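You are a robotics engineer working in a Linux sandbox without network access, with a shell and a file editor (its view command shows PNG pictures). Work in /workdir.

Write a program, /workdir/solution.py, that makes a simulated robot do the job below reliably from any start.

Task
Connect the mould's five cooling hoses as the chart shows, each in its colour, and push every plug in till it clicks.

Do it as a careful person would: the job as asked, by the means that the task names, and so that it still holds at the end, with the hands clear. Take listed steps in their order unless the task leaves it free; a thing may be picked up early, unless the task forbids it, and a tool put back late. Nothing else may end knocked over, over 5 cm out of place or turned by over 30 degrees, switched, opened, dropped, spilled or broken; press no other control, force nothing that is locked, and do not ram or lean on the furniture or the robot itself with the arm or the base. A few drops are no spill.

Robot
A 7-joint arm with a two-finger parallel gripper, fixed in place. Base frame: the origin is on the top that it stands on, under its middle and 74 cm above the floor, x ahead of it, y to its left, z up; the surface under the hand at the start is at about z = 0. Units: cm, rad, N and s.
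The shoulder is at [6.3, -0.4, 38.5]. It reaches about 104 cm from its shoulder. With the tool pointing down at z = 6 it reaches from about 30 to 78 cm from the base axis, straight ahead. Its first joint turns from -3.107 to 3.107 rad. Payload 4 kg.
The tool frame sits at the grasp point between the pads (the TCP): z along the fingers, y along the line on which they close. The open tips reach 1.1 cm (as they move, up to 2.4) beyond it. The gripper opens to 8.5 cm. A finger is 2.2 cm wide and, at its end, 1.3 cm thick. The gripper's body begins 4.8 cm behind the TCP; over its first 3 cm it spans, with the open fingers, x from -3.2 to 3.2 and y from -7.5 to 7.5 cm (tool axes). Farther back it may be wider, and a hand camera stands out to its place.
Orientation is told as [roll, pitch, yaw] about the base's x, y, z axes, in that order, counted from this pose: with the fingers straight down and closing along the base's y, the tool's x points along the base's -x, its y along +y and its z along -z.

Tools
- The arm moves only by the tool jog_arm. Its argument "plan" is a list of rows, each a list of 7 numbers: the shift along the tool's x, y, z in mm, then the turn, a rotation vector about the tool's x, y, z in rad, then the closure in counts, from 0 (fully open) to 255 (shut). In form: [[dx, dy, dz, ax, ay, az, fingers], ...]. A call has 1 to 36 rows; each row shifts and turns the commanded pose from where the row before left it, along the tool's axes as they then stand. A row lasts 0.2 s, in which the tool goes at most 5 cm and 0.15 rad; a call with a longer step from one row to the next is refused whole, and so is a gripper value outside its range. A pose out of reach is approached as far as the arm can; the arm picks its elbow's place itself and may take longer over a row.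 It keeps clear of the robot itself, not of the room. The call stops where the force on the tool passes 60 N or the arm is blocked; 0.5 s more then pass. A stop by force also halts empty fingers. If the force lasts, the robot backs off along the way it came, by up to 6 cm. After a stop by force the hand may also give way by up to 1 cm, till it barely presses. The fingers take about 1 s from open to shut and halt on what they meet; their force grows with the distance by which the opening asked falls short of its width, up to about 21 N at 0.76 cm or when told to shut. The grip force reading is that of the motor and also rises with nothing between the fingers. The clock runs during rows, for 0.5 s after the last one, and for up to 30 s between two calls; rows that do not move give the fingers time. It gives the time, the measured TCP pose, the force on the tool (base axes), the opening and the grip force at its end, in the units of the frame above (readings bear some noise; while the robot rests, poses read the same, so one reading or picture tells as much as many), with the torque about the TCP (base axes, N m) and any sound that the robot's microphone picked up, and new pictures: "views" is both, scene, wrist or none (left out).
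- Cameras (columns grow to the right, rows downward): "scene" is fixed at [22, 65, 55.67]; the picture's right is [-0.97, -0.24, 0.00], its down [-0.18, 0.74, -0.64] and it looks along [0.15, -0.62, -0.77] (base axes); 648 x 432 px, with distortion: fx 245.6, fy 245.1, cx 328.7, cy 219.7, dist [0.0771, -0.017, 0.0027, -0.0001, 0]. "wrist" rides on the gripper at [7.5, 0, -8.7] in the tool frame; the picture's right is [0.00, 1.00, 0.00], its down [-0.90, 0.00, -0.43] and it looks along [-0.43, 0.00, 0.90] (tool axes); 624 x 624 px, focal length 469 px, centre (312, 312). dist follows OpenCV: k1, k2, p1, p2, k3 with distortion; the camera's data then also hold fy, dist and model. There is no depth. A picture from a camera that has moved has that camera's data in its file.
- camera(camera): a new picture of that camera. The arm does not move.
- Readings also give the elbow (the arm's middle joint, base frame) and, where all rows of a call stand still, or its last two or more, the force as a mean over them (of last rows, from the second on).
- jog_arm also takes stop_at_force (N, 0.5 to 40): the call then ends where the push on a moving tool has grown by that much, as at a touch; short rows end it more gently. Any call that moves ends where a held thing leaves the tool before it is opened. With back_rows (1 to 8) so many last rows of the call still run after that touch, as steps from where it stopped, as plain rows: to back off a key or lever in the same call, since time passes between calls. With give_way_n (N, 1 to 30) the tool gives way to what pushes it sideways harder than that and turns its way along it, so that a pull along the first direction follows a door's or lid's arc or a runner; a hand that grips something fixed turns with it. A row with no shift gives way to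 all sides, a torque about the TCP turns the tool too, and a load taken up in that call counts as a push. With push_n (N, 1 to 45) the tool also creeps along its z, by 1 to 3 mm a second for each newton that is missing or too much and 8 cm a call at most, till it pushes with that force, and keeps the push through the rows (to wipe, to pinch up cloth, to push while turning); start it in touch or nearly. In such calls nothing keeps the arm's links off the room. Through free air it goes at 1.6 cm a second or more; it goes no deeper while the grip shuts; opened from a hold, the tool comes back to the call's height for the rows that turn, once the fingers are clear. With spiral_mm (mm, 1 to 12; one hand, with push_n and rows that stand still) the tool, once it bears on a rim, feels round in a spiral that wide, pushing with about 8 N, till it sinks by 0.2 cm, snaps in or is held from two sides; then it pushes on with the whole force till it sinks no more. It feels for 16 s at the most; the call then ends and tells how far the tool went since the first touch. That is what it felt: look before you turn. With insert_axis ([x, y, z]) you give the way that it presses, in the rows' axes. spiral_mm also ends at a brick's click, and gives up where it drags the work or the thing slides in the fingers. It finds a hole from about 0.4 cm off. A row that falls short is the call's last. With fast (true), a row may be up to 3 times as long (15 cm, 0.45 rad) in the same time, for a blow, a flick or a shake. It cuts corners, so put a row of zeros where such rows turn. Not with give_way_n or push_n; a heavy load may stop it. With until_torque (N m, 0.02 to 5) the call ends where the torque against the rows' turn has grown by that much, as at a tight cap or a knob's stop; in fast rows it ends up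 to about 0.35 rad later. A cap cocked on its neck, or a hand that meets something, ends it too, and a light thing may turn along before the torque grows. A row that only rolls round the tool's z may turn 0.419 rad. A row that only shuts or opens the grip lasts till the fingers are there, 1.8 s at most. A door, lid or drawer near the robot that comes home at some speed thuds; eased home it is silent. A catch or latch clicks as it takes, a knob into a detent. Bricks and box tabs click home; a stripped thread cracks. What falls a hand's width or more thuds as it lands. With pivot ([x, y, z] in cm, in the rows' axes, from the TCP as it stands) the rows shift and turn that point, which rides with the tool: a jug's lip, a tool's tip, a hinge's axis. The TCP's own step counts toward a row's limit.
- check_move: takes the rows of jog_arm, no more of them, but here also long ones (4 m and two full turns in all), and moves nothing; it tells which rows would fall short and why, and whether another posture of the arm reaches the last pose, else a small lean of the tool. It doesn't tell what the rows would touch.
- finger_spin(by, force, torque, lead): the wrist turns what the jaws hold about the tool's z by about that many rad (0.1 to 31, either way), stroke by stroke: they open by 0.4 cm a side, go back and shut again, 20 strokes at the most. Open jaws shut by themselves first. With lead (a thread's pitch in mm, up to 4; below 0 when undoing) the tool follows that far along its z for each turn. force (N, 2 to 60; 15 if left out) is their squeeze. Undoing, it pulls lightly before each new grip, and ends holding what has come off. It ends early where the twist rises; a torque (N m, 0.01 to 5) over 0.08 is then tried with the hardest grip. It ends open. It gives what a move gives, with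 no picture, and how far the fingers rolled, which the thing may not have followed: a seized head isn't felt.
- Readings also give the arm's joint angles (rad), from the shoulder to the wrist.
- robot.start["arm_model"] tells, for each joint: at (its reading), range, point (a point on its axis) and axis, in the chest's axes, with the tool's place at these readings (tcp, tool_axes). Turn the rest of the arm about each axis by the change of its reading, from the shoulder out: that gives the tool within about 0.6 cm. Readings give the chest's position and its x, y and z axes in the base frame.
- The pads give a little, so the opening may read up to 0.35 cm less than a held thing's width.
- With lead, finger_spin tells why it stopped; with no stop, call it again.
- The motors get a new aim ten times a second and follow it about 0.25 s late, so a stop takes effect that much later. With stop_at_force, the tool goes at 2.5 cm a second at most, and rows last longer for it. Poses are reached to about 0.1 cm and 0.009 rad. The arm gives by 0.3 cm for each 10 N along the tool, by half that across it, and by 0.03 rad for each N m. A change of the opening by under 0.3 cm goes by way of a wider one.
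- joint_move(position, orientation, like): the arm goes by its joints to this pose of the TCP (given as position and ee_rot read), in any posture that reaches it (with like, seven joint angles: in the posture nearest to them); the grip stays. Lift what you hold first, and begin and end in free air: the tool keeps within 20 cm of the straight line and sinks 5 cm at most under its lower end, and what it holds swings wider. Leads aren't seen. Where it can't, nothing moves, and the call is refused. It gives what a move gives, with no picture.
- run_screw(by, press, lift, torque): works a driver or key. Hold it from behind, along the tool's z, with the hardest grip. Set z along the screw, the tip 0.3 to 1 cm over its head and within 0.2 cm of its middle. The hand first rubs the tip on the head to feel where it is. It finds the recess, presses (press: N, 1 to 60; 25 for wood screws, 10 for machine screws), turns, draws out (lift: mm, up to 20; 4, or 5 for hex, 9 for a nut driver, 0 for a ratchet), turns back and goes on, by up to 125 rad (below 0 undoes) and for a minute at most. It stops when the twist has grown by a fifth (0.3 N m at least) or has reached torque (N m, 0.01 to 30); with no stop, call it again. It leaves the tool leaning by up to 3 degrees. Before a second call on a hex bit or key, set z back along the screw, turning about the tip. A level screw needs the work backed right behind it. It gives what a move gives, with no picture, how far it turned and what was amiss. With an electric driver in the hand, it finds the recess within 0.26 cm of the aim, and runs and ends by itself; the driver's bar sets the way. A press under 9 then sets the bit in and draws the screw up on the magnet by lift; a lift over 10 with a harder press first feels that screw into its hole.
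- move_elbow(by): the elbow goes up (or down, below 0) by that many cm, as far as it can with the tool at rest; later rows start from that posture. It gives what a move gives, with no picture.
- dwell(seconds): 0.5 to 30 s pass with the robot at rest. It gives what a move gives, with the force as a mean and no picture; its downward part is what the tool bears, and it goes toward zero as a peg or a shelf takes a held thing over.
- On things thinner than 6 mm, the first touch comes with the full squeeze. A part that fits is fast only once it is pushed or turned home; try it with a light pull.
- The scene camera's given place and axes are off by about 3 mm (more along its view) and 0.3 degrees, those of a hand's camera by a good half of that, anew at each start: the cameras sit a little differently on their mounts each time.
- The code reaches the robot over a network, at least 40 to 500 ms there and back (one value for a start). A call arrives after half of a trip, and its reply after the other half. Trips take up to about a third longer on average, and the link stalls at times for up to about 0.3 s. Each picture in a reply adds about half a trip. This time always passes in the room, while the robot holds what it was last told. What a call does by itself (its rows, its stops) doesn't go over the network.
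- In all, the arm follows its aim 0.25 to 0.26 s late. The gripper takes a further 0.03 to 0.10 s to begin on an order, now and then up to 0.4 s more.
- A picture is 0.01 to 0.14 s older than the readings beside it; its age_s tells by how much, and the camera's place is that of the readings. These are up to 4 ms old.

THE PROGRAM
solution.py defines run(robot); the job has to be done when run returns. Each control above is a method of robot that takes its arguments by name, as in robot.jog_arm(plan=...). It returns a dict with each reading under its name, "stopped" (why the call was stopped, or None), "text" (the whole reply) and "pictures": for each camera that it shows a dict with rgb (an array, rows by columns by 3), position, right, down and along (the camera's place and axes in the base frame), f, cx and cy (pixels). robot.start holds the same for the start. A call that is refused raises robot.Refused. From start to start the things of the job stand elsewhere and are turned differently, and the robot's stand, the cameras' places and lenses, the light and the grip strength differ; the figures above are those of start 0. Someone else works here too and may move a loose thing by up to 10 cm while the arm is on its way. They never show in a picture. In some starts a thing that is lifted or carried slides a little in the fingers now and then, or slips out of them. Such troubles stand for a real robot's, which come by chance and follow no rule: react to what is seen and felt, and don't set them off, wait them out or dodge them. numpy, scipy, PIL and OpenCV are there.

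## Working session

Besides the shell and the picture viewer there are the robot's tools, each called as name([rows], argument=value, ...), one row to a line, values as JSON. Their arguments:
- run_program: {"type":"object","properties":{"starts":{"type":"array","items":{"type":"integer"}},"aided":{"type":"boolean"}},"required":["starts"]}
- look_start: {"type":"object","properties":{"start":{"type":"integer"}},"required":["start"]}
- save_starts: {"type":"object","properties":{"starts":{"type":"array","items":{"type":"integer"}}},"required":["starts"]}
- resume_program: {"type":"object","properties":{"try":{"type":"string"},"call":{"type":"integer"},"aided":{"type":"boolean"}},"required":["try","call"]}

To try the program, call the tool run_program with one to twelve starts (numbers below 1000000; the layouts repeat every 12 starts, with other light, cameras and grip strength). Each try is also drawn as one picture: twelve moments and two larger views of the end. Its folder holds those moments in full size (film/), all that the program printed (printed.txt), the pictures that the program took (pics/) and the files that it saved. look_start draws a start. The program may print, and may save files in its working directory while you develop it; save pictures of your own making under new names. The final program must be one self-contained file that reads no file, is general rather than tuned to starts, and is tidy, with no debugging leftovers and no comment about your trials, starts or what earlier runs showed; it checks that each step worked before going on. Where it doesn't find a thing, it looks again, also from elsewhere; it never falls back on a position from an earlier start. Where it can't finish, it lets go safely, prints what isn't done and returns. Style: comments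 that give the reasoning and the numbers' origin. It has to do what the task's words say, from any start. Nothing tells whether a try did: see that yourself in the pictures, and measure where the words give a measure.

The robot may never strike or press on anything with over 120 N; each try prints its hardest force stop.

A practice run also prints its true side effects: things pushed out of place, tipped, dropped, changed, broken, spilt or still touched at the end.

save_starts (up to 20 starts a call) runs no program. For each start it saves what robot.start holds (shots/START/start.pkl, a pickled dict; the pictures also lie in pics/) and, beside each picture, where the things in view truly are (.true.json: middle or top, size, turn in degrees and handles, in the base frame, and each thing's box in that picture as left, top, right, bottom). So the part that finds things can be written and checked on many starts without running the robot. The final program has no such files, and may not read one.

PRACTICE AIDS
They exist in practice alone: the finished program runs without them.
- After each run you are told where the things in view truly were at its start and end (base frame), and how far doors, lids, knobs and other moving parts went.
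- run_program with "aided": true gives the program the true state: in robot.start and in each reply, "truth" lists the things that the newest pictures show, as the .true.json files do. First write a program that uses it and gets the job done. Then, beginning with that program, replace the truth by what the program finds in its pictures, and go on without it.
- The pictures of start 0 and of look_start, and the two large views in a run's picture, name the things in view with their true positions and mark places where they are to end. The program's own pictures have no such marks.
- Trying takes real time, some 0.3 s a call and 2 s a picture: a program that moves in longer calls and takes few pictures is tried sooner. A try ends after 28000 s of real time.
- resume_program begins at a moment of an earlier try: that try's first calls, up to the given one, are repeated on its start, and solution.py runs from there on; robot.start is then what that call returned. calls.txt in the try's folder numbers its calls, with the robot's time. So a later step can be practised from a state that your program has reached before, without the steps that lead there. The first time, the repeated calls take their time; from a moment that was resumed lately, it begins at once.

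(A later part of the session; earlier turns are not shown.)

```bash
                troubled = True
            if len(self.home) == 2 * len(CHART):
                return
            station.survey(self.home, thorough=troubled and len(self.misses) % 2)

    def step(self):
        """Seat the plug that is next, or move a hose so that a plug can be taken."""
        tasks = self.tasks()
        if not tasks:
            raise Stuck("the next hose isn't plainly seen")
        plans = [plan for plan in (self.plan(*task) for task in tasks) if plan]
        moves = []
        if not plans or min(plan[0] for plan in plans) > DETOUR + 2:
            moves = [move for move in (self.plan_shift(hose) for hose in {task[0] for task in tasks}) if move]
        if not plans + moves:
            raise Stuck("no plug can be reached")
        _, action, *details = min(plans + moves, key=lambda plan: plan[0])
        action(*details)

    def tasks(self):
        """The (hose, end, socket) that may come next: a hose once begun is finished first."""
        hoses = [hose for hose in self.station.hoses if hose.price < SURE + 0.1]
        if len(self.home) % 2:
            return [(hose, 1, partner(hose.plugs[0].socket)) for hose in hoses
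                    if hose.seated == 1 and hose.plugs[1].score > 0]
        for stage in STAGES:
            lines = [line for line in stage if line[1] not in self.home]
            if lines:
                return [(hose, end, name) for colour, *names in lines for hose in hoses
                        if hose.colour == colour and not hose.seated
                        for end in (0, 1) if hose.plugs[end].score > 0 for name in names]

    # Choosing.

    def reachable(self, p, R, price, count):
        """Postures for the first poses, with room in the joints to come in along the fingers."""
        q, owner = self.arm.kin.postures(p[:count], R[:count])
        p, R = p[owner], R[owner]
        back, reached = self.arm.kin.solve(p - 7 * R[:, :, 2], R, q, 8)
        margin = np.minimum(self.arm.kin.room_to_limits(q), self.arm.kin.room_to_limits(back))
        good = reached & (margin > 0.1) & (self.arm.gaps(back, READY)[0] > 0.8)
        return q[good], owner[good], (price[owner] + self.arm.strain(q))[good]

    def seatings(self, room, held, name):
        """Postures, tool axes and prices with which a held plug can be pushed into a socket."""
        turn = np.radians(np.arange(-75, 76, 15))
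        R = stood_up(held, self.station.yaw - math.pi / 2 + turn)
        p = self.station.sockets[name] - R @ held.at(PLUG_LENGTH)
        balls = np.r_[finger_balls(READY), HAND_BALLS]
        stops = np.stack([p - DEPTH * UP, p + UP, p + UP - 3.5 * R[:, :, 2], p + UP - 7 * R[:, :, 2]], 1)
        centres = place(balls, stops, R[:, None])
        hard = (room.clearance(centres, balls[:, 3]) + 0.6 * (balls[:, 3] < 0.7)).min((1, 2))
        soft = room.hose_gap(centres, balls[:, 3]).min((1, 2))
        price = 1.2 * np.abs(turn) + 2 * np.maximum(0, 0.8 - hard) + 0.8 * np.maximum(0, 1 - soft)
        order = [i for i in np.argsort(price) if hard[i] > 0.3]
        if not order:
            return np.zeros((0, 7)), R[:0], price[:0]
        q, owner, price = self.reachable(p[order], R[order], price[order], len(order))
        return q, R[order][owner], price

    def plan(self, hose, end, name):
        """The best hold on a plug for a socket, with a price; None if there is none."""
        station, plug, far = self.station, hose.plugs[end], hose.plugs[1 - end]
        p, R, price, lean = plug_holds(station.room_without(hose, plug.at(2.7)), plug)
        extra = self.aftermath(hose, end, name) + 3.5 * sum(plug.apart(miss) < 1.5 for miss in self.misses)
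        if not len(p) or extra > 14:
            return None
        q, owner, price = self.reachable(p, R, price, 16)
        room, best = station.room_without(hose), None
        for value in np.unique(lean[owner]):
            some = np.flatnonzero(lean[owner] == value)
            goal, upright, cost = self.seatings(room, plug.in_tool(p[owner[some[0]]], R[owner[some[0]]]), name)
            if len(goal):
                # The hose shouldn't have to lie across the hand when the plug stands upright.
                away = dot(unit(upright[:, :, 2] * [1, 1, 0]), unit((far.back - station.sockets[name]) * [1, 1, 0]))
                total = price[some, None] + 0.6 * norm(q[some, None] - goal) + cost + 4 * np.maximum(0, -0.5 - away)
                i = some[total.min(1).argmin()]
                if best is None or total.min() + extra < best[0]:
                    best = (total.min() + extra, self.connect, hose, end, name, p[owner[i]], R[owner[i]], q[i], value)
        log('  plan', hose.colour, end, name, station.local(plug.at(2.7)), 'holds', len(p), len(q), 'extra %.1f' % extra, best and 'total %.1f lean %.0f' % (best[0], math.degrees(best[-1])))
        return best

    def aftermath(self, hose, end, name):
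        """A price for what seating a hose's first plug does to its other end and to other hoses."""
        if hose.seated:
            return 0.0
        station, far, mouth = self.station, hose.plugs[1 - end], self.station.sockets[name]
        line, price = resample(hose.line, 0.3), 0.0
        for other in station.hoses:
            if other is not hose and not other.seated:
                apart, index = cKDTree(line[:, :2]).query(resample(other.line, 0.3)[:, :2])
                over = (resample(other.line, 0.3)[:, 2] - line[index, 2])[apart < 0.4]
                price += 2.0 * (len(over) > 0 and over.max() > 0.3)  # it would be lifted along
        way = (far.back - mouth) * [1, 1, 0]
        along = unit((far.back - hose.plugs[end].back) * [1, 1, 0])
        # Rising out of its socket and sinking to the bench takes 10 cm off a hose's span.
        span = HOSE_LENGTH[hose.colour] - 10
        if span < 20:
            return price
        price += 0.12 * max(0.0, span - way @ along)
        tail = Plug(hose.colour, mouth * [1, 1, 0] + span * unit(way) + 0.8 * UP, unit(way) + along)
        costs = plug_holds(station.room_without(hose), tail, LEANS[[0, 3, 5]], ROLLS[:1])[2]
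        return price + min([DETOUR - 2, *costs]) + max(0.0, station.local(tail.at(PLUG_LENGTH))[1] - self.front)

    def plan_shift(self, hose):
        """A way to move a hose so that its loose plugs lie free, with a price; or None.

        A loose hose is carried; one with a seated plug is swung round that plug."""
        station, room = self.station, self.station.room_without(hose)
        loose = hose.plugs[hose.seated:]
        if hose.seated:
            pivot = hose.plugs[0].back
            motions = [(turn, np.zeros(3)) for turn in np.radians(np.r_[-150:-40:15, -40:41:5, 45:151:15]) if abs(turn) > 0.1]
        else:
            pivot, chord = hose.line.mean(0), (hose.line[-1] - hose.line[0]) @ station.axes
            square = -math.atan(chord[1] / (chord[0] + 1e-9))  # the turn that lays it along the bench
            motions = [(turn, station.axes @ (u, v, 0)) for turn in (square, square + 0.3, square - 0.3)
                       for u in (-12, -6, 0, 6, 12) for v in (-3, 3, 6, 9, 12, 16)]
        rated = []
        for turn, shift in motions:
            turned = spin(UP * turn)
            offset = pivot + shift - turned @ pivot
            plugs = [plug.moved(offset, turned) for plug in loose]
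            body = hose.body()[:, :3] @ turned.T + offset
            price = 0.04 * max(new.apart(old) for new, old in zip(plugs, loose))
            price += 2 * max(0.0, station.local(body)[:, 1].max() - self.front + 1)
            if not hose.seated:
                price += 0.5 * max(0.0, 13 - station.local(body)[:, 1].min())
                plugs = [Plug(hose.colour, plug.back * [1, 1, 0] + 0.8 * UP, (plug.axis + 0.2 * unit(plug.back - pivot - shift)) * [1, 1, 0]) for plug in plugs]
            for plug in plugs if price < 8 else ():
                # It won't land exactly there, so the places to either side count too.
                for side in (-1.5, 0, 1.5):
                    near = plug.moved(side * square_to(plug.axis)[0], np.eye(3))
                    costs = plug_holds(room, near, LEANS[[0, 3]], ROLLS[:24:3])[2]
                    price += min([6.0, *costs]) / 3 / len(plugs)
                price += 0.2 * max(0.0, abs(norm(plug.back[:2]) - 55) - 25)
            rated.append((price, turned, offset))
        line = resample(np.r_[[hose.plugs[0].at(2.2)], hose.line, [hose.plugs[1].at(2.2)]], 1.5)
        tangents = unit(np.gradient(line, axis=0))
        usable = np.arange(5 * hose.seated, len(line))
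        # A thin hose turns to fit the pads, so they may be set askew to keep the hand off a block.
        index, sign, askew = (grid.ravel() for grid in np.meshgrid(usable, (-1, 1), (0, -0.5, 0.5)))
        axes = sign[:, None] * (spin(askew[:, None] * UP) @ tangents[index, :, None])[..., 0]
        p, R, which, lean, _ = holds(line[index], axes, LEANS[[0, 3, 5]], ROLLS[:24:3])
        s = 1.5 * index[which]
        # The farther from the pinch, the more a plug lags behind.
        lag = s.max() - s if hose.seated else np.abs(s - s.max() / 2) * 0.6
        first = crowding(room, p, R) + 0.15 * lag + np.abs(askew[which]) + 0.5 * lean
        first += sum(3.0 * (norm(p - miss.back) < 2) for miss in self.misses)
        order = [i for i in np.argsort(first) if first[i] < np.inf][:150]
        p, R, first = p[order], R[order], first[order]
        for price, turned, offset in sorted(rated, key=lambda entry: entry[0])[:4] if order else ():
            p1, R1 = p @ turned.T + offset, turned @ R
            if not hose.seated:
                p1[:, 2] = 0.9 - place(finger_balls(READY), 0 * p1, R1)[..., 2].min(1) + 0.6
            total = first + np.minimum(crowding(room, p1 + UP, R1), 9)
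            best = np.argsort(total)
            q, owner, cost = self.reachable(p[best], R[best], total[best], 24)
            if len(q):
                i = best[owner]
                goal, reached = self.arm.kin.solve(p1[i], R1[i], q, 25)
                good = reached & (self.arm.kin.room_to_limits(goal) > 0.08) & (self.arm.gaps(goal, READY)[0] > 0)
                if good.any():
                    k = np.where(good, cost, np.inf).argmin()
                    log('  shift', hose.colour, 'price %.1f %.1f' % (price, cost[k]), station.local(p[i[k]]), '->', station.local(p1[i[k]]))
                    return DETOUR + 2 + price + 0.5 * cost[k], self.shift, hose, (p[i[k]], R[i[k]], q[k]), (p1[i[k]], R1[i[k]], goal[k])
        return None

    # Doing.

    def grip(self, p, R, least, most):
        """Come in along the fingers, shut them, and check by the opening what they hold."""
        arm = self.arm
        arm.line(p - 2.5 * R[:, 2], R)
        arm.line(p, R, step=0.35, rest=1, stop_at_force=8)
        if not arm.stopped and norm(p - arm.p) > 0.07:
            arm.nudge(p - arm.p, stop_at_force=8)
        log('  at grip', arm.p - p, arm.force, arm.stopped)
        if norm(p - arm.p) > 0.6:
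            raise Stuck("something is in the fingers' way")
        arm.fingers(0)
        log('  opening', arm.opening)
        if not least < arm.opening < most:
            arm.fingers(READY + 0.3)
            raise Stuck("the fingers didn't close on what they were to take")

    def back_off(self, rise):
        """Straight away from where the hand is, by the clearest way up."""
        arm = self.arm
        ways = unit(np.array([UP, UP + 0.6 * self.station.axes[:, 1], -arm.R[:, 2], UP - arm.R[:, 2]]))
        balls = np.r_[finger_balls(arm.opening), HAND_BALLS]
        centres = place(balls, arm.p + ways[:, None] * np.linspace(1.5, rise, 5)[:, None], arm.R)
        gaps = np.minimum(arm.room.clearance(centres, balls[:, 3]), 1.5).min(-1)
        gaps += 0.3 * np.minimum(arm.room.hose_gap(centres, balls[:, 3]), 1.5).min(-1)
        arm.line(arm.p + rise * ways[(gaps.sum(1) + 0.5 * ways[:, 2]).argmax()], step=1.5)

    def shift(self, hose, start, end):
        arm, station = self.arm, self.station
        (p, R, q), (p1, R1, q1) = start, end
        log('SHIFT', hose.colour)
        self.misses.append(Plug(hose.colour, p, UP))
        arm.reach(p - 7 * R[:, 2], R, q, READY)
        self.grip(p, R, 0.4, 1.9)
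        arm.room = station.room_without(hose)
        # Lift till the hose clears whatever lies between its two places.
        over_blocks = station.local(hose.body()[:, :3])[:, 1].min() < 3 and not hose.seated
        rise = 18 if over_blocks else 5
        self.back_off(rise)
        arm.tether = hose.seated and (hose.plugs[0].back, norm(p - hose.plugs[0].back) + 4)
        arm.reach(p1 + min(rise, 10) * UP, R1, q1)
        arm.tether = None
        arm.line(p1, R1, step=1.0, stop_at_force=6)
        arm.fingers(READY + 0.7)
        arm.line(arm.p - 7 * arm.R[:, 2])

    def connect(self, hose, end, name, p, R, q, lean):
        log('CONNECT', hose.colour, end, name)
        self.misses.append(hose.plugs[end])
        held = self.take(hose, hose.plugs[end], p, R, q, lean)
        held = self.carry(hose, hose.plugs[1 - end], held, name)
        self.seat(held, name)
        self.misses.clear()

    def take(self, hose, plug, p, R, q, lean):
        """Measure a plug from two places near it, take it, and give its pose in the tool's frame."""
        arm, station = self.arm, self.station
        roll, back = (grid.ravel() for grid in np.meshgrid([0.45, -0.45, 0.28, -0.28], [9.0, 14.0]))
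        rolled = spin(roll[:, None] * plug.axis)
        aside = plug.back + rolled @ (p - plug.back) - back[:, None] * (rolled @ R[:, 2])
        arm.travel(aside, rolled @ R, 0.1 * back - 3 * np.abs(roll), near=q, opening=READY)
        views = [station.picture()]
        arm.reach(p - 7 * R[:, 2], R, q)
        views.append(station.picture())
        seen = fit_plug(views, plug, FINE)
        log_plug(self, 'close', seen, plug)
        if seen.score < 0.4 or seen.apart(plug) > 1.8:
            raise Stuck("the plug isn't where it was")
        ps, Rs, price, _ = plug_holds(station.room_without(hose, plug.at(2.7)), seen, [lean])
        if not len(ps) or norm(turn_between(R, Rs)).min() > 0.4:
            raise Stuck("the plug lies too tight")
        best = (price + 8 * norm(turn_between(R, Rs))).argmin()
        self.grip(ps[best], Rs[best], 1.25, 1.85)
        held = seen.in_tool(arm.p, arm.R)
        # The pads have centred it.
        held = Plug(hose.colour, held.back * [1, 0, 1], held.axis * [1, 0, 1])
        arm.room = station.room_without(hose)
        self.back_off(9)
        return held

    def check_held(self, held):
        """The held plug as it sits now."""
        arm = self.arm
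        seen = fit_held(self.station.picture(fingers_hide=False), held.moved(arm.p, arm.R), arm.R)
        log_plug(self, 'held', seen, held.moved(arm.p, arm.R))
        if arm.opening < 1.1 or seen.score < 0.3:
            raise Stuck("the plug has slipped out of the fingers")
        seen = seen.in_tool(arm.p, arm.R)
        return Plug(held.colour, seen.back * [1, 0, 1], seen.axis * [1, 0, 1])

    def carry(self, hose, far, held, name):
        """Bring the held plug over its socket, upright; gives its pose in the tool's frame."""
        arm, station, mouth = self.arm, self.station, self.station.sockets[name]
        arm.load = np.c_[held.at(np.array([0.5, 2.5, 4.7])), [0.8] * 3]
        arm.tether = (far.back, HOSE_LENGTH[hose.colour] - 3 if hose.seated else np.inf)
        q, R, price = self.seatings(arm.room, held, name)
        if not len(q):
            raise NoWay(f"socket {name} can't be reached with this hold")
        tip, way = held.at(PLUG_LENGTH), unit((far.back - mouth) * [1, 1, 0])
        inward = unit(R[:, :, 2] * [1, 1, 0])
        price = price + 4 * np.maximum(0, -0.5 - inward @ way)
        wait = mouth + 2 * UP - 7 * inward
        # A free hose falls to the side that its plug last leant to: make that beside the hand.
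        side = np.sign(np.cross(inward, way)[:, 2:] + 1e-9)
        fall = side * np.cross(UP, inward) - 0.35 * inward
        leaning = spin((0.0 if hose.seated else 0.6) * unit(np.cross(UP, fall))) @ R
        best = arm.travel(wait - 3 * inward + UP - leaning @ tip, leaning, price, near=q)
        R = R[best]
        arm.reach(wait[best] - R @ tip, R, arm.q)
        arm.tether = None
        held = self.check_held(held)
        R = stood_up(held, np.arctan2(inward[best, 1:2], inward[best, :1]))[0]
        arm.line(mouth + 1.5 * UP - R @ held.at(PLUG_LENGTH), R, step=1.5)
        return held

    def seat(self, held, name):
        """Push the held plug into the socket under it till it clicks, try it, and let go."""
        arm, mouth = self.arm, self.station.sockets[name]
        inward, R = unit(arm.R[:, 2] * [1, 1, 0]), arm.R

        def tip():
            return arm.p + arm.R @ held.at(PLUG_LENGTH) - mouth

        clicked = False
        # The picture leaves the tip's place along the fingers least sure, so feel along that line.
        for along in (0.0, -0.22, 0.22, -0.44, 0.44):
            aim = along * inward + 0.4 * UP
            arm.line(arm.p + aim - tip(), R, step=0.6)
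            arm.nudge((aim - tip()) * [1, 1, 0])
            log_truth(self, 'hover', held, mouth)
            arm.line(arm.p - 1.5 * UP, R, step=0.1, stop_at_force=9)
            clicked = "snap" in arm.heard
            log('  poke', along, tip(), arm.force, arm.heard, bool(arm.stopped))
            if clicked or tip()[2] < -0.45:
                break
        else:
            raise Stuck(f"the plug didn't find socket {name}")
        for force in (20, 32):
            if not clicked:
                arm.line(arm.p - 2.4 * UP, step=0.1, stop_at_force=force)
                clicked = "snap" in arm.heard
                log('  push', tip(), arm.force, arm.heard, bool(arm.stopped))
        if not clicked:
            raise Stuck(f"the plug didn't click in socket {name}")
        self.home.add(name)
        arm.room.add(mouth + 2 * UP, (0, 0, 1.3), radius=HEX_RADIUS)
        arm.load = arm.load[:0]
        arm.fingers(READY + 0.5)
        arm.line(arm.p - 7 * arm.R[:, 2])
        arm.line(arm.p + 7 * (UP - inward), step=3)

    def let_go(self):
        """Lay down what is held, in front of the blocks, and take the hand away."""
        arm = self.arm
        arm.tether, arm.load = None, arm.load[:0]
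        if arm.closure == 255:
            arm.fingers(READY + 0.5)
        if arm.p[2] < 28:
            self.back_off(9)


def run(robot):
    job = Job(robot)
    try:
        job.work()
    except Stuck as trouble:
        print(f"Giving up: {trouble}.")
        log('GIVING UP', trouble)
        job.let_go()
    for colour, *names in CHART:
        if not job.home.issuperset(names):
            print(f"Not done: the {colour} hose from {names[0]} to {names[1]}.")
    log('END', sorted(job.home), 'cpu %.0f' % time.process_time())
    job.station.survey(job.home)
EOF
python3 - <<'EOF'
s=open('/workdir/dev/p1_geom.py').read()
s=s.replace('''def unit(v):''','''class NoWay(Stuck):
    """The arm can't get to a place; it hasn't run into anything."""


def unit(v):''')
open('/workdir/dev/p1_geom.py','w').write(s)
s=open('/workdir/dev/p2_arm.py').read()
s=s.replace('''    def copy(self):
        other = Room()
        other.boxes, other.hoses = list(self.boxes), self.hoses
        return other
''','''    def with_hoses(self, balls):
        other = Room()
        other.boxes, other.hoses = self.boxes, (cKDTree(balls[:, :3]), balls[:, 3]) if len(balls) else None
        return other
''')
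s=s.replace('''        nearest = np.full(points.shape[:-1], np.inf)
        for centre, half, axes, radius in self.boxes:
            out = np.abs((points - centre) @ axes) - half
            inside = np.minimum(out.max(-1), 0)
            nearest = np.minimum(nearest, norm(np.maximum(out, 0)) + inside - radius)
        return nearest
''','''        flat = np.ascontiguousarray(points.reshape(-1, 3).T, np.float32)
        nearest = np.full(flat.shape[1], np.inf, np.float32)
        for centre, half, axes, radius in self.boxes:
            out = np.abs(axes.T @ (flat - centre[:, None])) - half[:, None]
            outside = np.sqrt(np.square(np.maximum(out, 0)).sum(0))
            nearest = np.minimum(nearest, outside + np.minimum(out.max(0), 0) - radius)
        return nearest.reshape(points.shape[:-1])
''')
s=s.replace('''        self.boxes.append((np.array(centre, float), np.array(half, float), spin(UP * yaw), radius))''','''        self.boxes.append((np.float32(centre), np.float32(half), np.float32(spin(UP * yaw)), radius))''')
s=s.replace('''        self.load = np.zeros((0, 4))  # balls for a plug in the fingers
''','''        self.load = np.zeros((0, 4))  # balls for a plug in the fingers
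        self.tether = None  # where the hose in the fingers leads to, and how far it lets the hand go
        self.bows = np.outer([0, 8, 18, 30], UP)  # the detours to try on a long move
''')
s=s.replace('''    def fingers(self, opening):''','''    def nudge(self, shift, **options):
        """Make up for what a move fell short by."""
        return self.line(self.p + shift, rest=1, **options)

    def fingers(self, opening):''')
s=s.replace('''        return np.where((hard >= wanted).all(1), cost, np.inf)

    def plan(self, goals, prices=0.0, lifts=(0, 8, 18, 30)):''','''        if self.tether:
            p, R = self.kin.forward(paths)[:2]
            away = self.tether[0] - p
            cost += 0.5 * np.maximum(0, norm(away) - self.tether[1]).sum(1)
            if len(self.load):
                # The hose's bearing round the plug: at half a turn it would wind round the hand.
                pull = np.einsum("...ij,...i->...j", R, unit(away * [1, 1, 0]) - 0.7 * UP)
                inward = across(UP, unit(self.load[-1, :3] - self.load[0, :3]))
                bearing = np.unwrap(np.arctan2(pull[..., 1], pull @ inward), axis=1)
                cost += 0.4 * np.maximum(0, np.abs(bearing) - 2.1).sum(1)
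        return np.where((hard >= wanted).all(1), cost, np.inf)

    def plan(self, goals, prices):''')
i=s.index('        prices = prices + np.zeros(len(goals))'); j=s.index('    def follow(')
s=s[:i]+'''        order = np.argsort(norm(goals - self.q) + prices)
        for first in range(0, min(len(order), 30), 5):
            index = np.repeat(order[first:first + 5], len(self.bows))
            paths = self.bands(np.tile(self.q, (len(index), 1)), goals[index], np.resize(self.bows, (len(index), 3)))
            costs = self.path_costs(paths) + prices[index]
            if np.isfinite(costs.min()):
                return paths[costs.argmin()], index[costs.argmin()]
        raise NoWay("there is no clear way for the arm")

'''+s[j:]
s=s.replace('raise Stuck("the arm refused a move")','raise NoWay("the arm refused a move")')
s=s.replace("    def path_costs(self, paths, opening=None):","    def path_costs(self, paths):").replace("self.gaps(paths, opening)","self.gaps(paths)")
i=s.index('    def travel(')
j=s.index('    def strain(')
s=s[:i]+'''    def travel(self, p, R, prices=0.0, near=None, opening=None):
        """Go to the handiest of a stack of poses, and give its index.

        near holds postures to keep close to; opening is set before setting out."""
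        if opening is not None:
            self.fingers(opening)
        if near is None:
            goals, owner = self.kin.postures(p, R)
        else:
            goals, reached = self.kin.solve(p, R, np.broadcast_to(near, (len(p), 7)).copy(), 20)
            owner = np.flatnonzero(reached & (self.kin.room_to_limits(goals) > 0.03))
            goals = goals[owner]
        hard, soft = self.gaps(goals) if len(goals) else (np.zeros(0), np.zeros(0))
        price = (prices + np.zeros(len(p)))[owner] + self.strain(goals) + np.maximum(0, 2 - soft)
        clear = hard > (1.5 if near is None else 0.5)
        path, index = self.plan(goals[clear], price[clear])
        index = owner[clear][index]
        self.follow(path, (p[index], R[index]))
        return index

    def reach(self, p, R, near, opening=None):
        self.travel(p[None], R[None], near=near, opening=opening)

'''+s[j:]
open('/workdir/dev/p2_arm.py','w').write(s)
EOF
cat > dbg.py <<'EOF'

import pickle, time, sys
np.set_printoptions(precision=2, suppress=True, linewidth=200)
LOG = open('log.txt', 'a') if __name__ != 'offline' else sys.stdout
DEBUG = {'n': 0, 'truth': []}
def log(*a):
    print(*a, file=LOG, flush=True)
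def _true(job):
    r = job.arm.robot.camera(camera='wrist') if 'truth' in job.arm.robot.start else {}
    T = r.get('truth', []); out = []
    C = [np.array(x['centre']) for x in T if x['name'] == 'hose plug']
    E = [np.array(e) for t in T if t['name'].endswith(' hose') for e in t['corners']]
    for c in C:
        e = min(E, key=lambda e: abs(norm(c - e) - 2.5)) if E else c
        out.append((c, unit(c - e)))
    return out
def log_plug(job, what, seen, before):
    T = _true(job); R = job.arm.R; s = ''
    if T:
        c, d = min(T, key=lambda t: norm(t[0] - seen.at(2.7))); s = f'true err {R.T @ (seen.at(2.7) - c)} axis {R.T @ (seen.axis - d)}'
    log(' ', what, 'score %.2f' % seen.score, 'moved', R.T @ (seen.at(2.7) - before.at(2.7)), R.T @ (seen.axis - before.axis), s)
def log_truth(job, what, held, mouth):
    T = _true(job); a = job.arm
    if T:
        c, d = min(T, key=lambda t: norm(t[0] - a.p)); log(' ', what, 'true tip', job.station.axes.T @ (c + 2.7 * d - mouth), 'thought', job.station.axes.T @ (a.p + a.R @ held.at(5.4) - mouth))
def log_hoses(st, views):
    DEBUG['n'] += 1
    log('survey', DEBUG['n'], len(views), 'views', 'cpu %.0f' % time.process_time())
    for h in st.hoses:
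        log('   ', h.colour, '%.2f' % h.price, *[p.socket or f'{np.round(st.local(p.at(2.7))).astype(int)} {p.score:.2f}' for p in h.plugs], 'top %.0f' % h.line[:, 2].max())
    ims = []
    for v in views[:8]:
        im = (np.clip(v.rgb, 0, 1) * 255).astype(np.uint8).copy()
        for i, h in enumerate(st.hoses):
            col = [(0, 255, 0), (255, 255, 0), (255, 0, 255), (0, 255, 255), (255, 255, 255)][i % 5]
            cv2.polylines(im, [np.int32(v.project(h.line) * 8)], False, col, 1, cv2.LINE_AA, 3)
            for p in h.plugs: cv2.arrowedLine(im, *[tuple(map(int, x)) for x in v.project(p.at(np.array([0, 5.4])))], col, 1, cv2.LINE_AA, tipLength=.3)
        ims.append(cv2.resize(im, (480, 480), interpolation=cv2.INTER_AREA))
    while len(ims) % 4: ims.append(0 * ims[0])
    if __name__ != 'offline' and ims:
        cv2.imwrite('survey%02d.jpg' % DEBUG['n'], np.vstack([np.hstack(ims[i:i + 4]) for i in range(0, len(ims), 4)])[..., ::-1])
        pickle.dump(dict(hoses=[(h.line, [p.__dict__ for p in h.plugs], h.price) for h in st.hoses], eyes=[v.given[0] for v in views], error=st.mount.error, sockets=st.sockets, q=st.arm.q, boxes=st.arm.room.boxes, blocks=st.blocks.boxes, frame=(st.origin, st.axes, st.yaw), bows=st.arm.bows), open('survey%02d.pkl' % DEBUG['n'], 'wb'))
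EOF
cat > mk.sh <<'EOF'
cd /workdir/dev; cat p1_geom.py dbg.py p[2-9]*.py > ../solution.py; python3 -m py_compile ../solution.py
EOF
sh mk.sh
cat > t7.py <<'EOF'
exec(open('/workdir/dev/off.py').read())
_log=log
for n in map(int,sys.argv[1:]):
    s=pickle.load(open(f'/workdir/shots/{n}/start.pkl','rb')); job=Job(types.SimpleNamespace(start=s)); st=job.station
    st.mount.error=STA[n][0]; st.sockets=STA[n][3]; st.furnish(STA[n][1],STA[n][2]); V=[View(p,st.mount,8.5) for p in survey_pics(n)[:6]]
    st.survey(set(),V); job.front=26
    t=time.time(); job.connect=lambda *a:print('-> connect',a[0].colour,a[1],a[2]); job.shift=lambda *a:print('-> shift'); job.step(); print('%.1fs'%(time.time()-t))
    t=time.time(); job.plan_shift(st.hoses[-1]); print('%.1fs'%(time.time()-t))
EOF
python3 t7.py 0 11
```

```text
survey 1 6 views cpu 11
    red 0.10 [18  7  1] 0.92 [-36  13   1] 0.85 top 1
    red 0.13 [12 22  1] 0.86 [-43  26   1] 0.84 top 1
    blue 0.13 [ 5 18  1] 0.89 [-42  18   1] 0.84 top 1
    blue 0.13 [12 26  1] 0.89 [-34  17   1] 0.79 top 2
    black 0.22 [2 8 1] 0.75 [-29   9   1] 0.75 top 1
  plan blue 0 B [ 4.89 17.81  0.75] holds 18 83 extra 3.4 total 5.4 lean 45
  plan blue 0 3 [ 4.89 17.81  0.75] holds 18 83 extra 2.8 total 4.5 lean 45
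  plan blue 1 B [-41.97  17.88   0.81] holds 10 40 extra 1.0 total 3.3 lean 45
  plan blue 1 3 [-41.97  17.88   0.81] holds 10 40 extra 10.4 total 13.6 lean 45
  plan blue 0 B [11.58 25.61  0.78] holds 18 88 extra 7.5 total 9.9 lean 45
  plan blue 0 3 [11.58 25.61  0.78] holds 18 88 extra 4.5 total 6.5 lean 45
  plan blue 1 B [-33.54  17.34   1.49] holds 23 79 extra 4.0 total 7.3 lean 45
  plan blue 1 3 [-33.54  17.34   1.49] holds 23 79 extra 7.8 total 11.4 lean 45
  plan red 0 5 [18.11  6.78  0.87] holds 6 28 extra 5.2 total 8.3 lean 12
  plan red 1 D [-36.42  13.26   0.81] holds 11 51 extra 4.0 total 5.8 lean 45
  plan red 1 5 [-36.42  13.26   0.81] holds 11 51 extra 2.5 total 4.4 lean 45
  plan red 0 5 [11.66 21.77  0.76] holds 13 73 extra 2.5 total 4.4 lean 45
  plan red 1 D [-43.    25.7    0.83] holds 18 63 extra 4.6 total 6.4 lean 45
  plan red 1 5 [-43.    25.7    0.83] holds 18 63 extra 13.6 total 15.5 lean 45
-> connect blue 1 B
5.1s
  shift black price 3.8 1.2 [-14.66   7.69   2.52] -> [-2.65 13.65  3.37]
1.8s
survey 2 6 views cpu 27
    red 0.11 [-35  10   1] 0.87 [20 11  1] 0.92 top 1
    red 0.14 [26 21  1] 0.85 [-28  14   1] 0.85 top 1
    blue 0.21 [-15  22   1] 0.88 [  3 -12   2] 0.56 top 10
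    blue 0.18 [12 24  1] 0.56 [-35  24   1] 0.85 top 1
    black 0.23 [7 7 1] 0.71 [-24   8   1] 0.78 top 1
  plan blue 0 B [-15.43  21.51   0.8 ] holds 4 21 extra 5.6 total 9.5 lean 45
  plan blue 0 3 [-15.43  21.51   0.8 ] holds 4 21 extra 6.9 total 10.4 lean 45
  plan blue 0 B [11.82 23.92  1.04] holds 18 64 extra 7.0 total 9.6 lean 45
  plan blue 0 3 [11.82 23.92  1.04] holds 18 64 extra 0.1 total 2.5 lean 45
  plan blue 1 B [-35.    24.3    0.77] holds 18 77 extra 0.8 total 2.6 lean 45
  plan blue 1 3 [-35.    24.3    0.77] holds 18 77 extra 7.7 total 9.9 lean 45
  plan red 0 D [-34.76  10.15   0.8 ] holds 11 42 extra 6.0 total 8.7 lean 12
  plan red 0 5 [-34.76  10.15   0.8 ] holds 11 42 extra 5.6 total 8.1 lean 12
  plan red 1 5 [20.05 10.58  0.79] holds 10 19 extra 3.7 total 6.5 lean 25
  plan red 0 5 [26.3  20.73  0.81] holds 15 60 extra 8.8 total 10.8 lean 45
  plan red 1 D [-27.57  13.72   0.77] holds 7 34 extra 4.0 total 7.6 lean 45
  plan red 1 5 [-27.57  13.72   0.77] holds 7 34 extra 3.0 total 6.6 lean 45
-> connect blue 0 3
4.9s
  shift black price 1.0 1.1 [-13.35   7.72   2.72] -> [-19.35  19.5    3.41]
2.3s
```

```bash
cd /workdir; wc -l dev/p*.py dev/dbg.py; ls runs | tail
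```

```text
  101 dev/p1_geom.py
  300 dev/p2_arm.py
  215 dev/p3_view.py
  331 dev/p4_plug.py
   61 dev/p5_hold.py
  500 dev/p6_job.py
   42 dev/dbg.py
 1550 total
009_start3
009_start4
009_start5
009_start6
009_start7
009_start9
010_start10
010_start6
011_start4
011_start6
```

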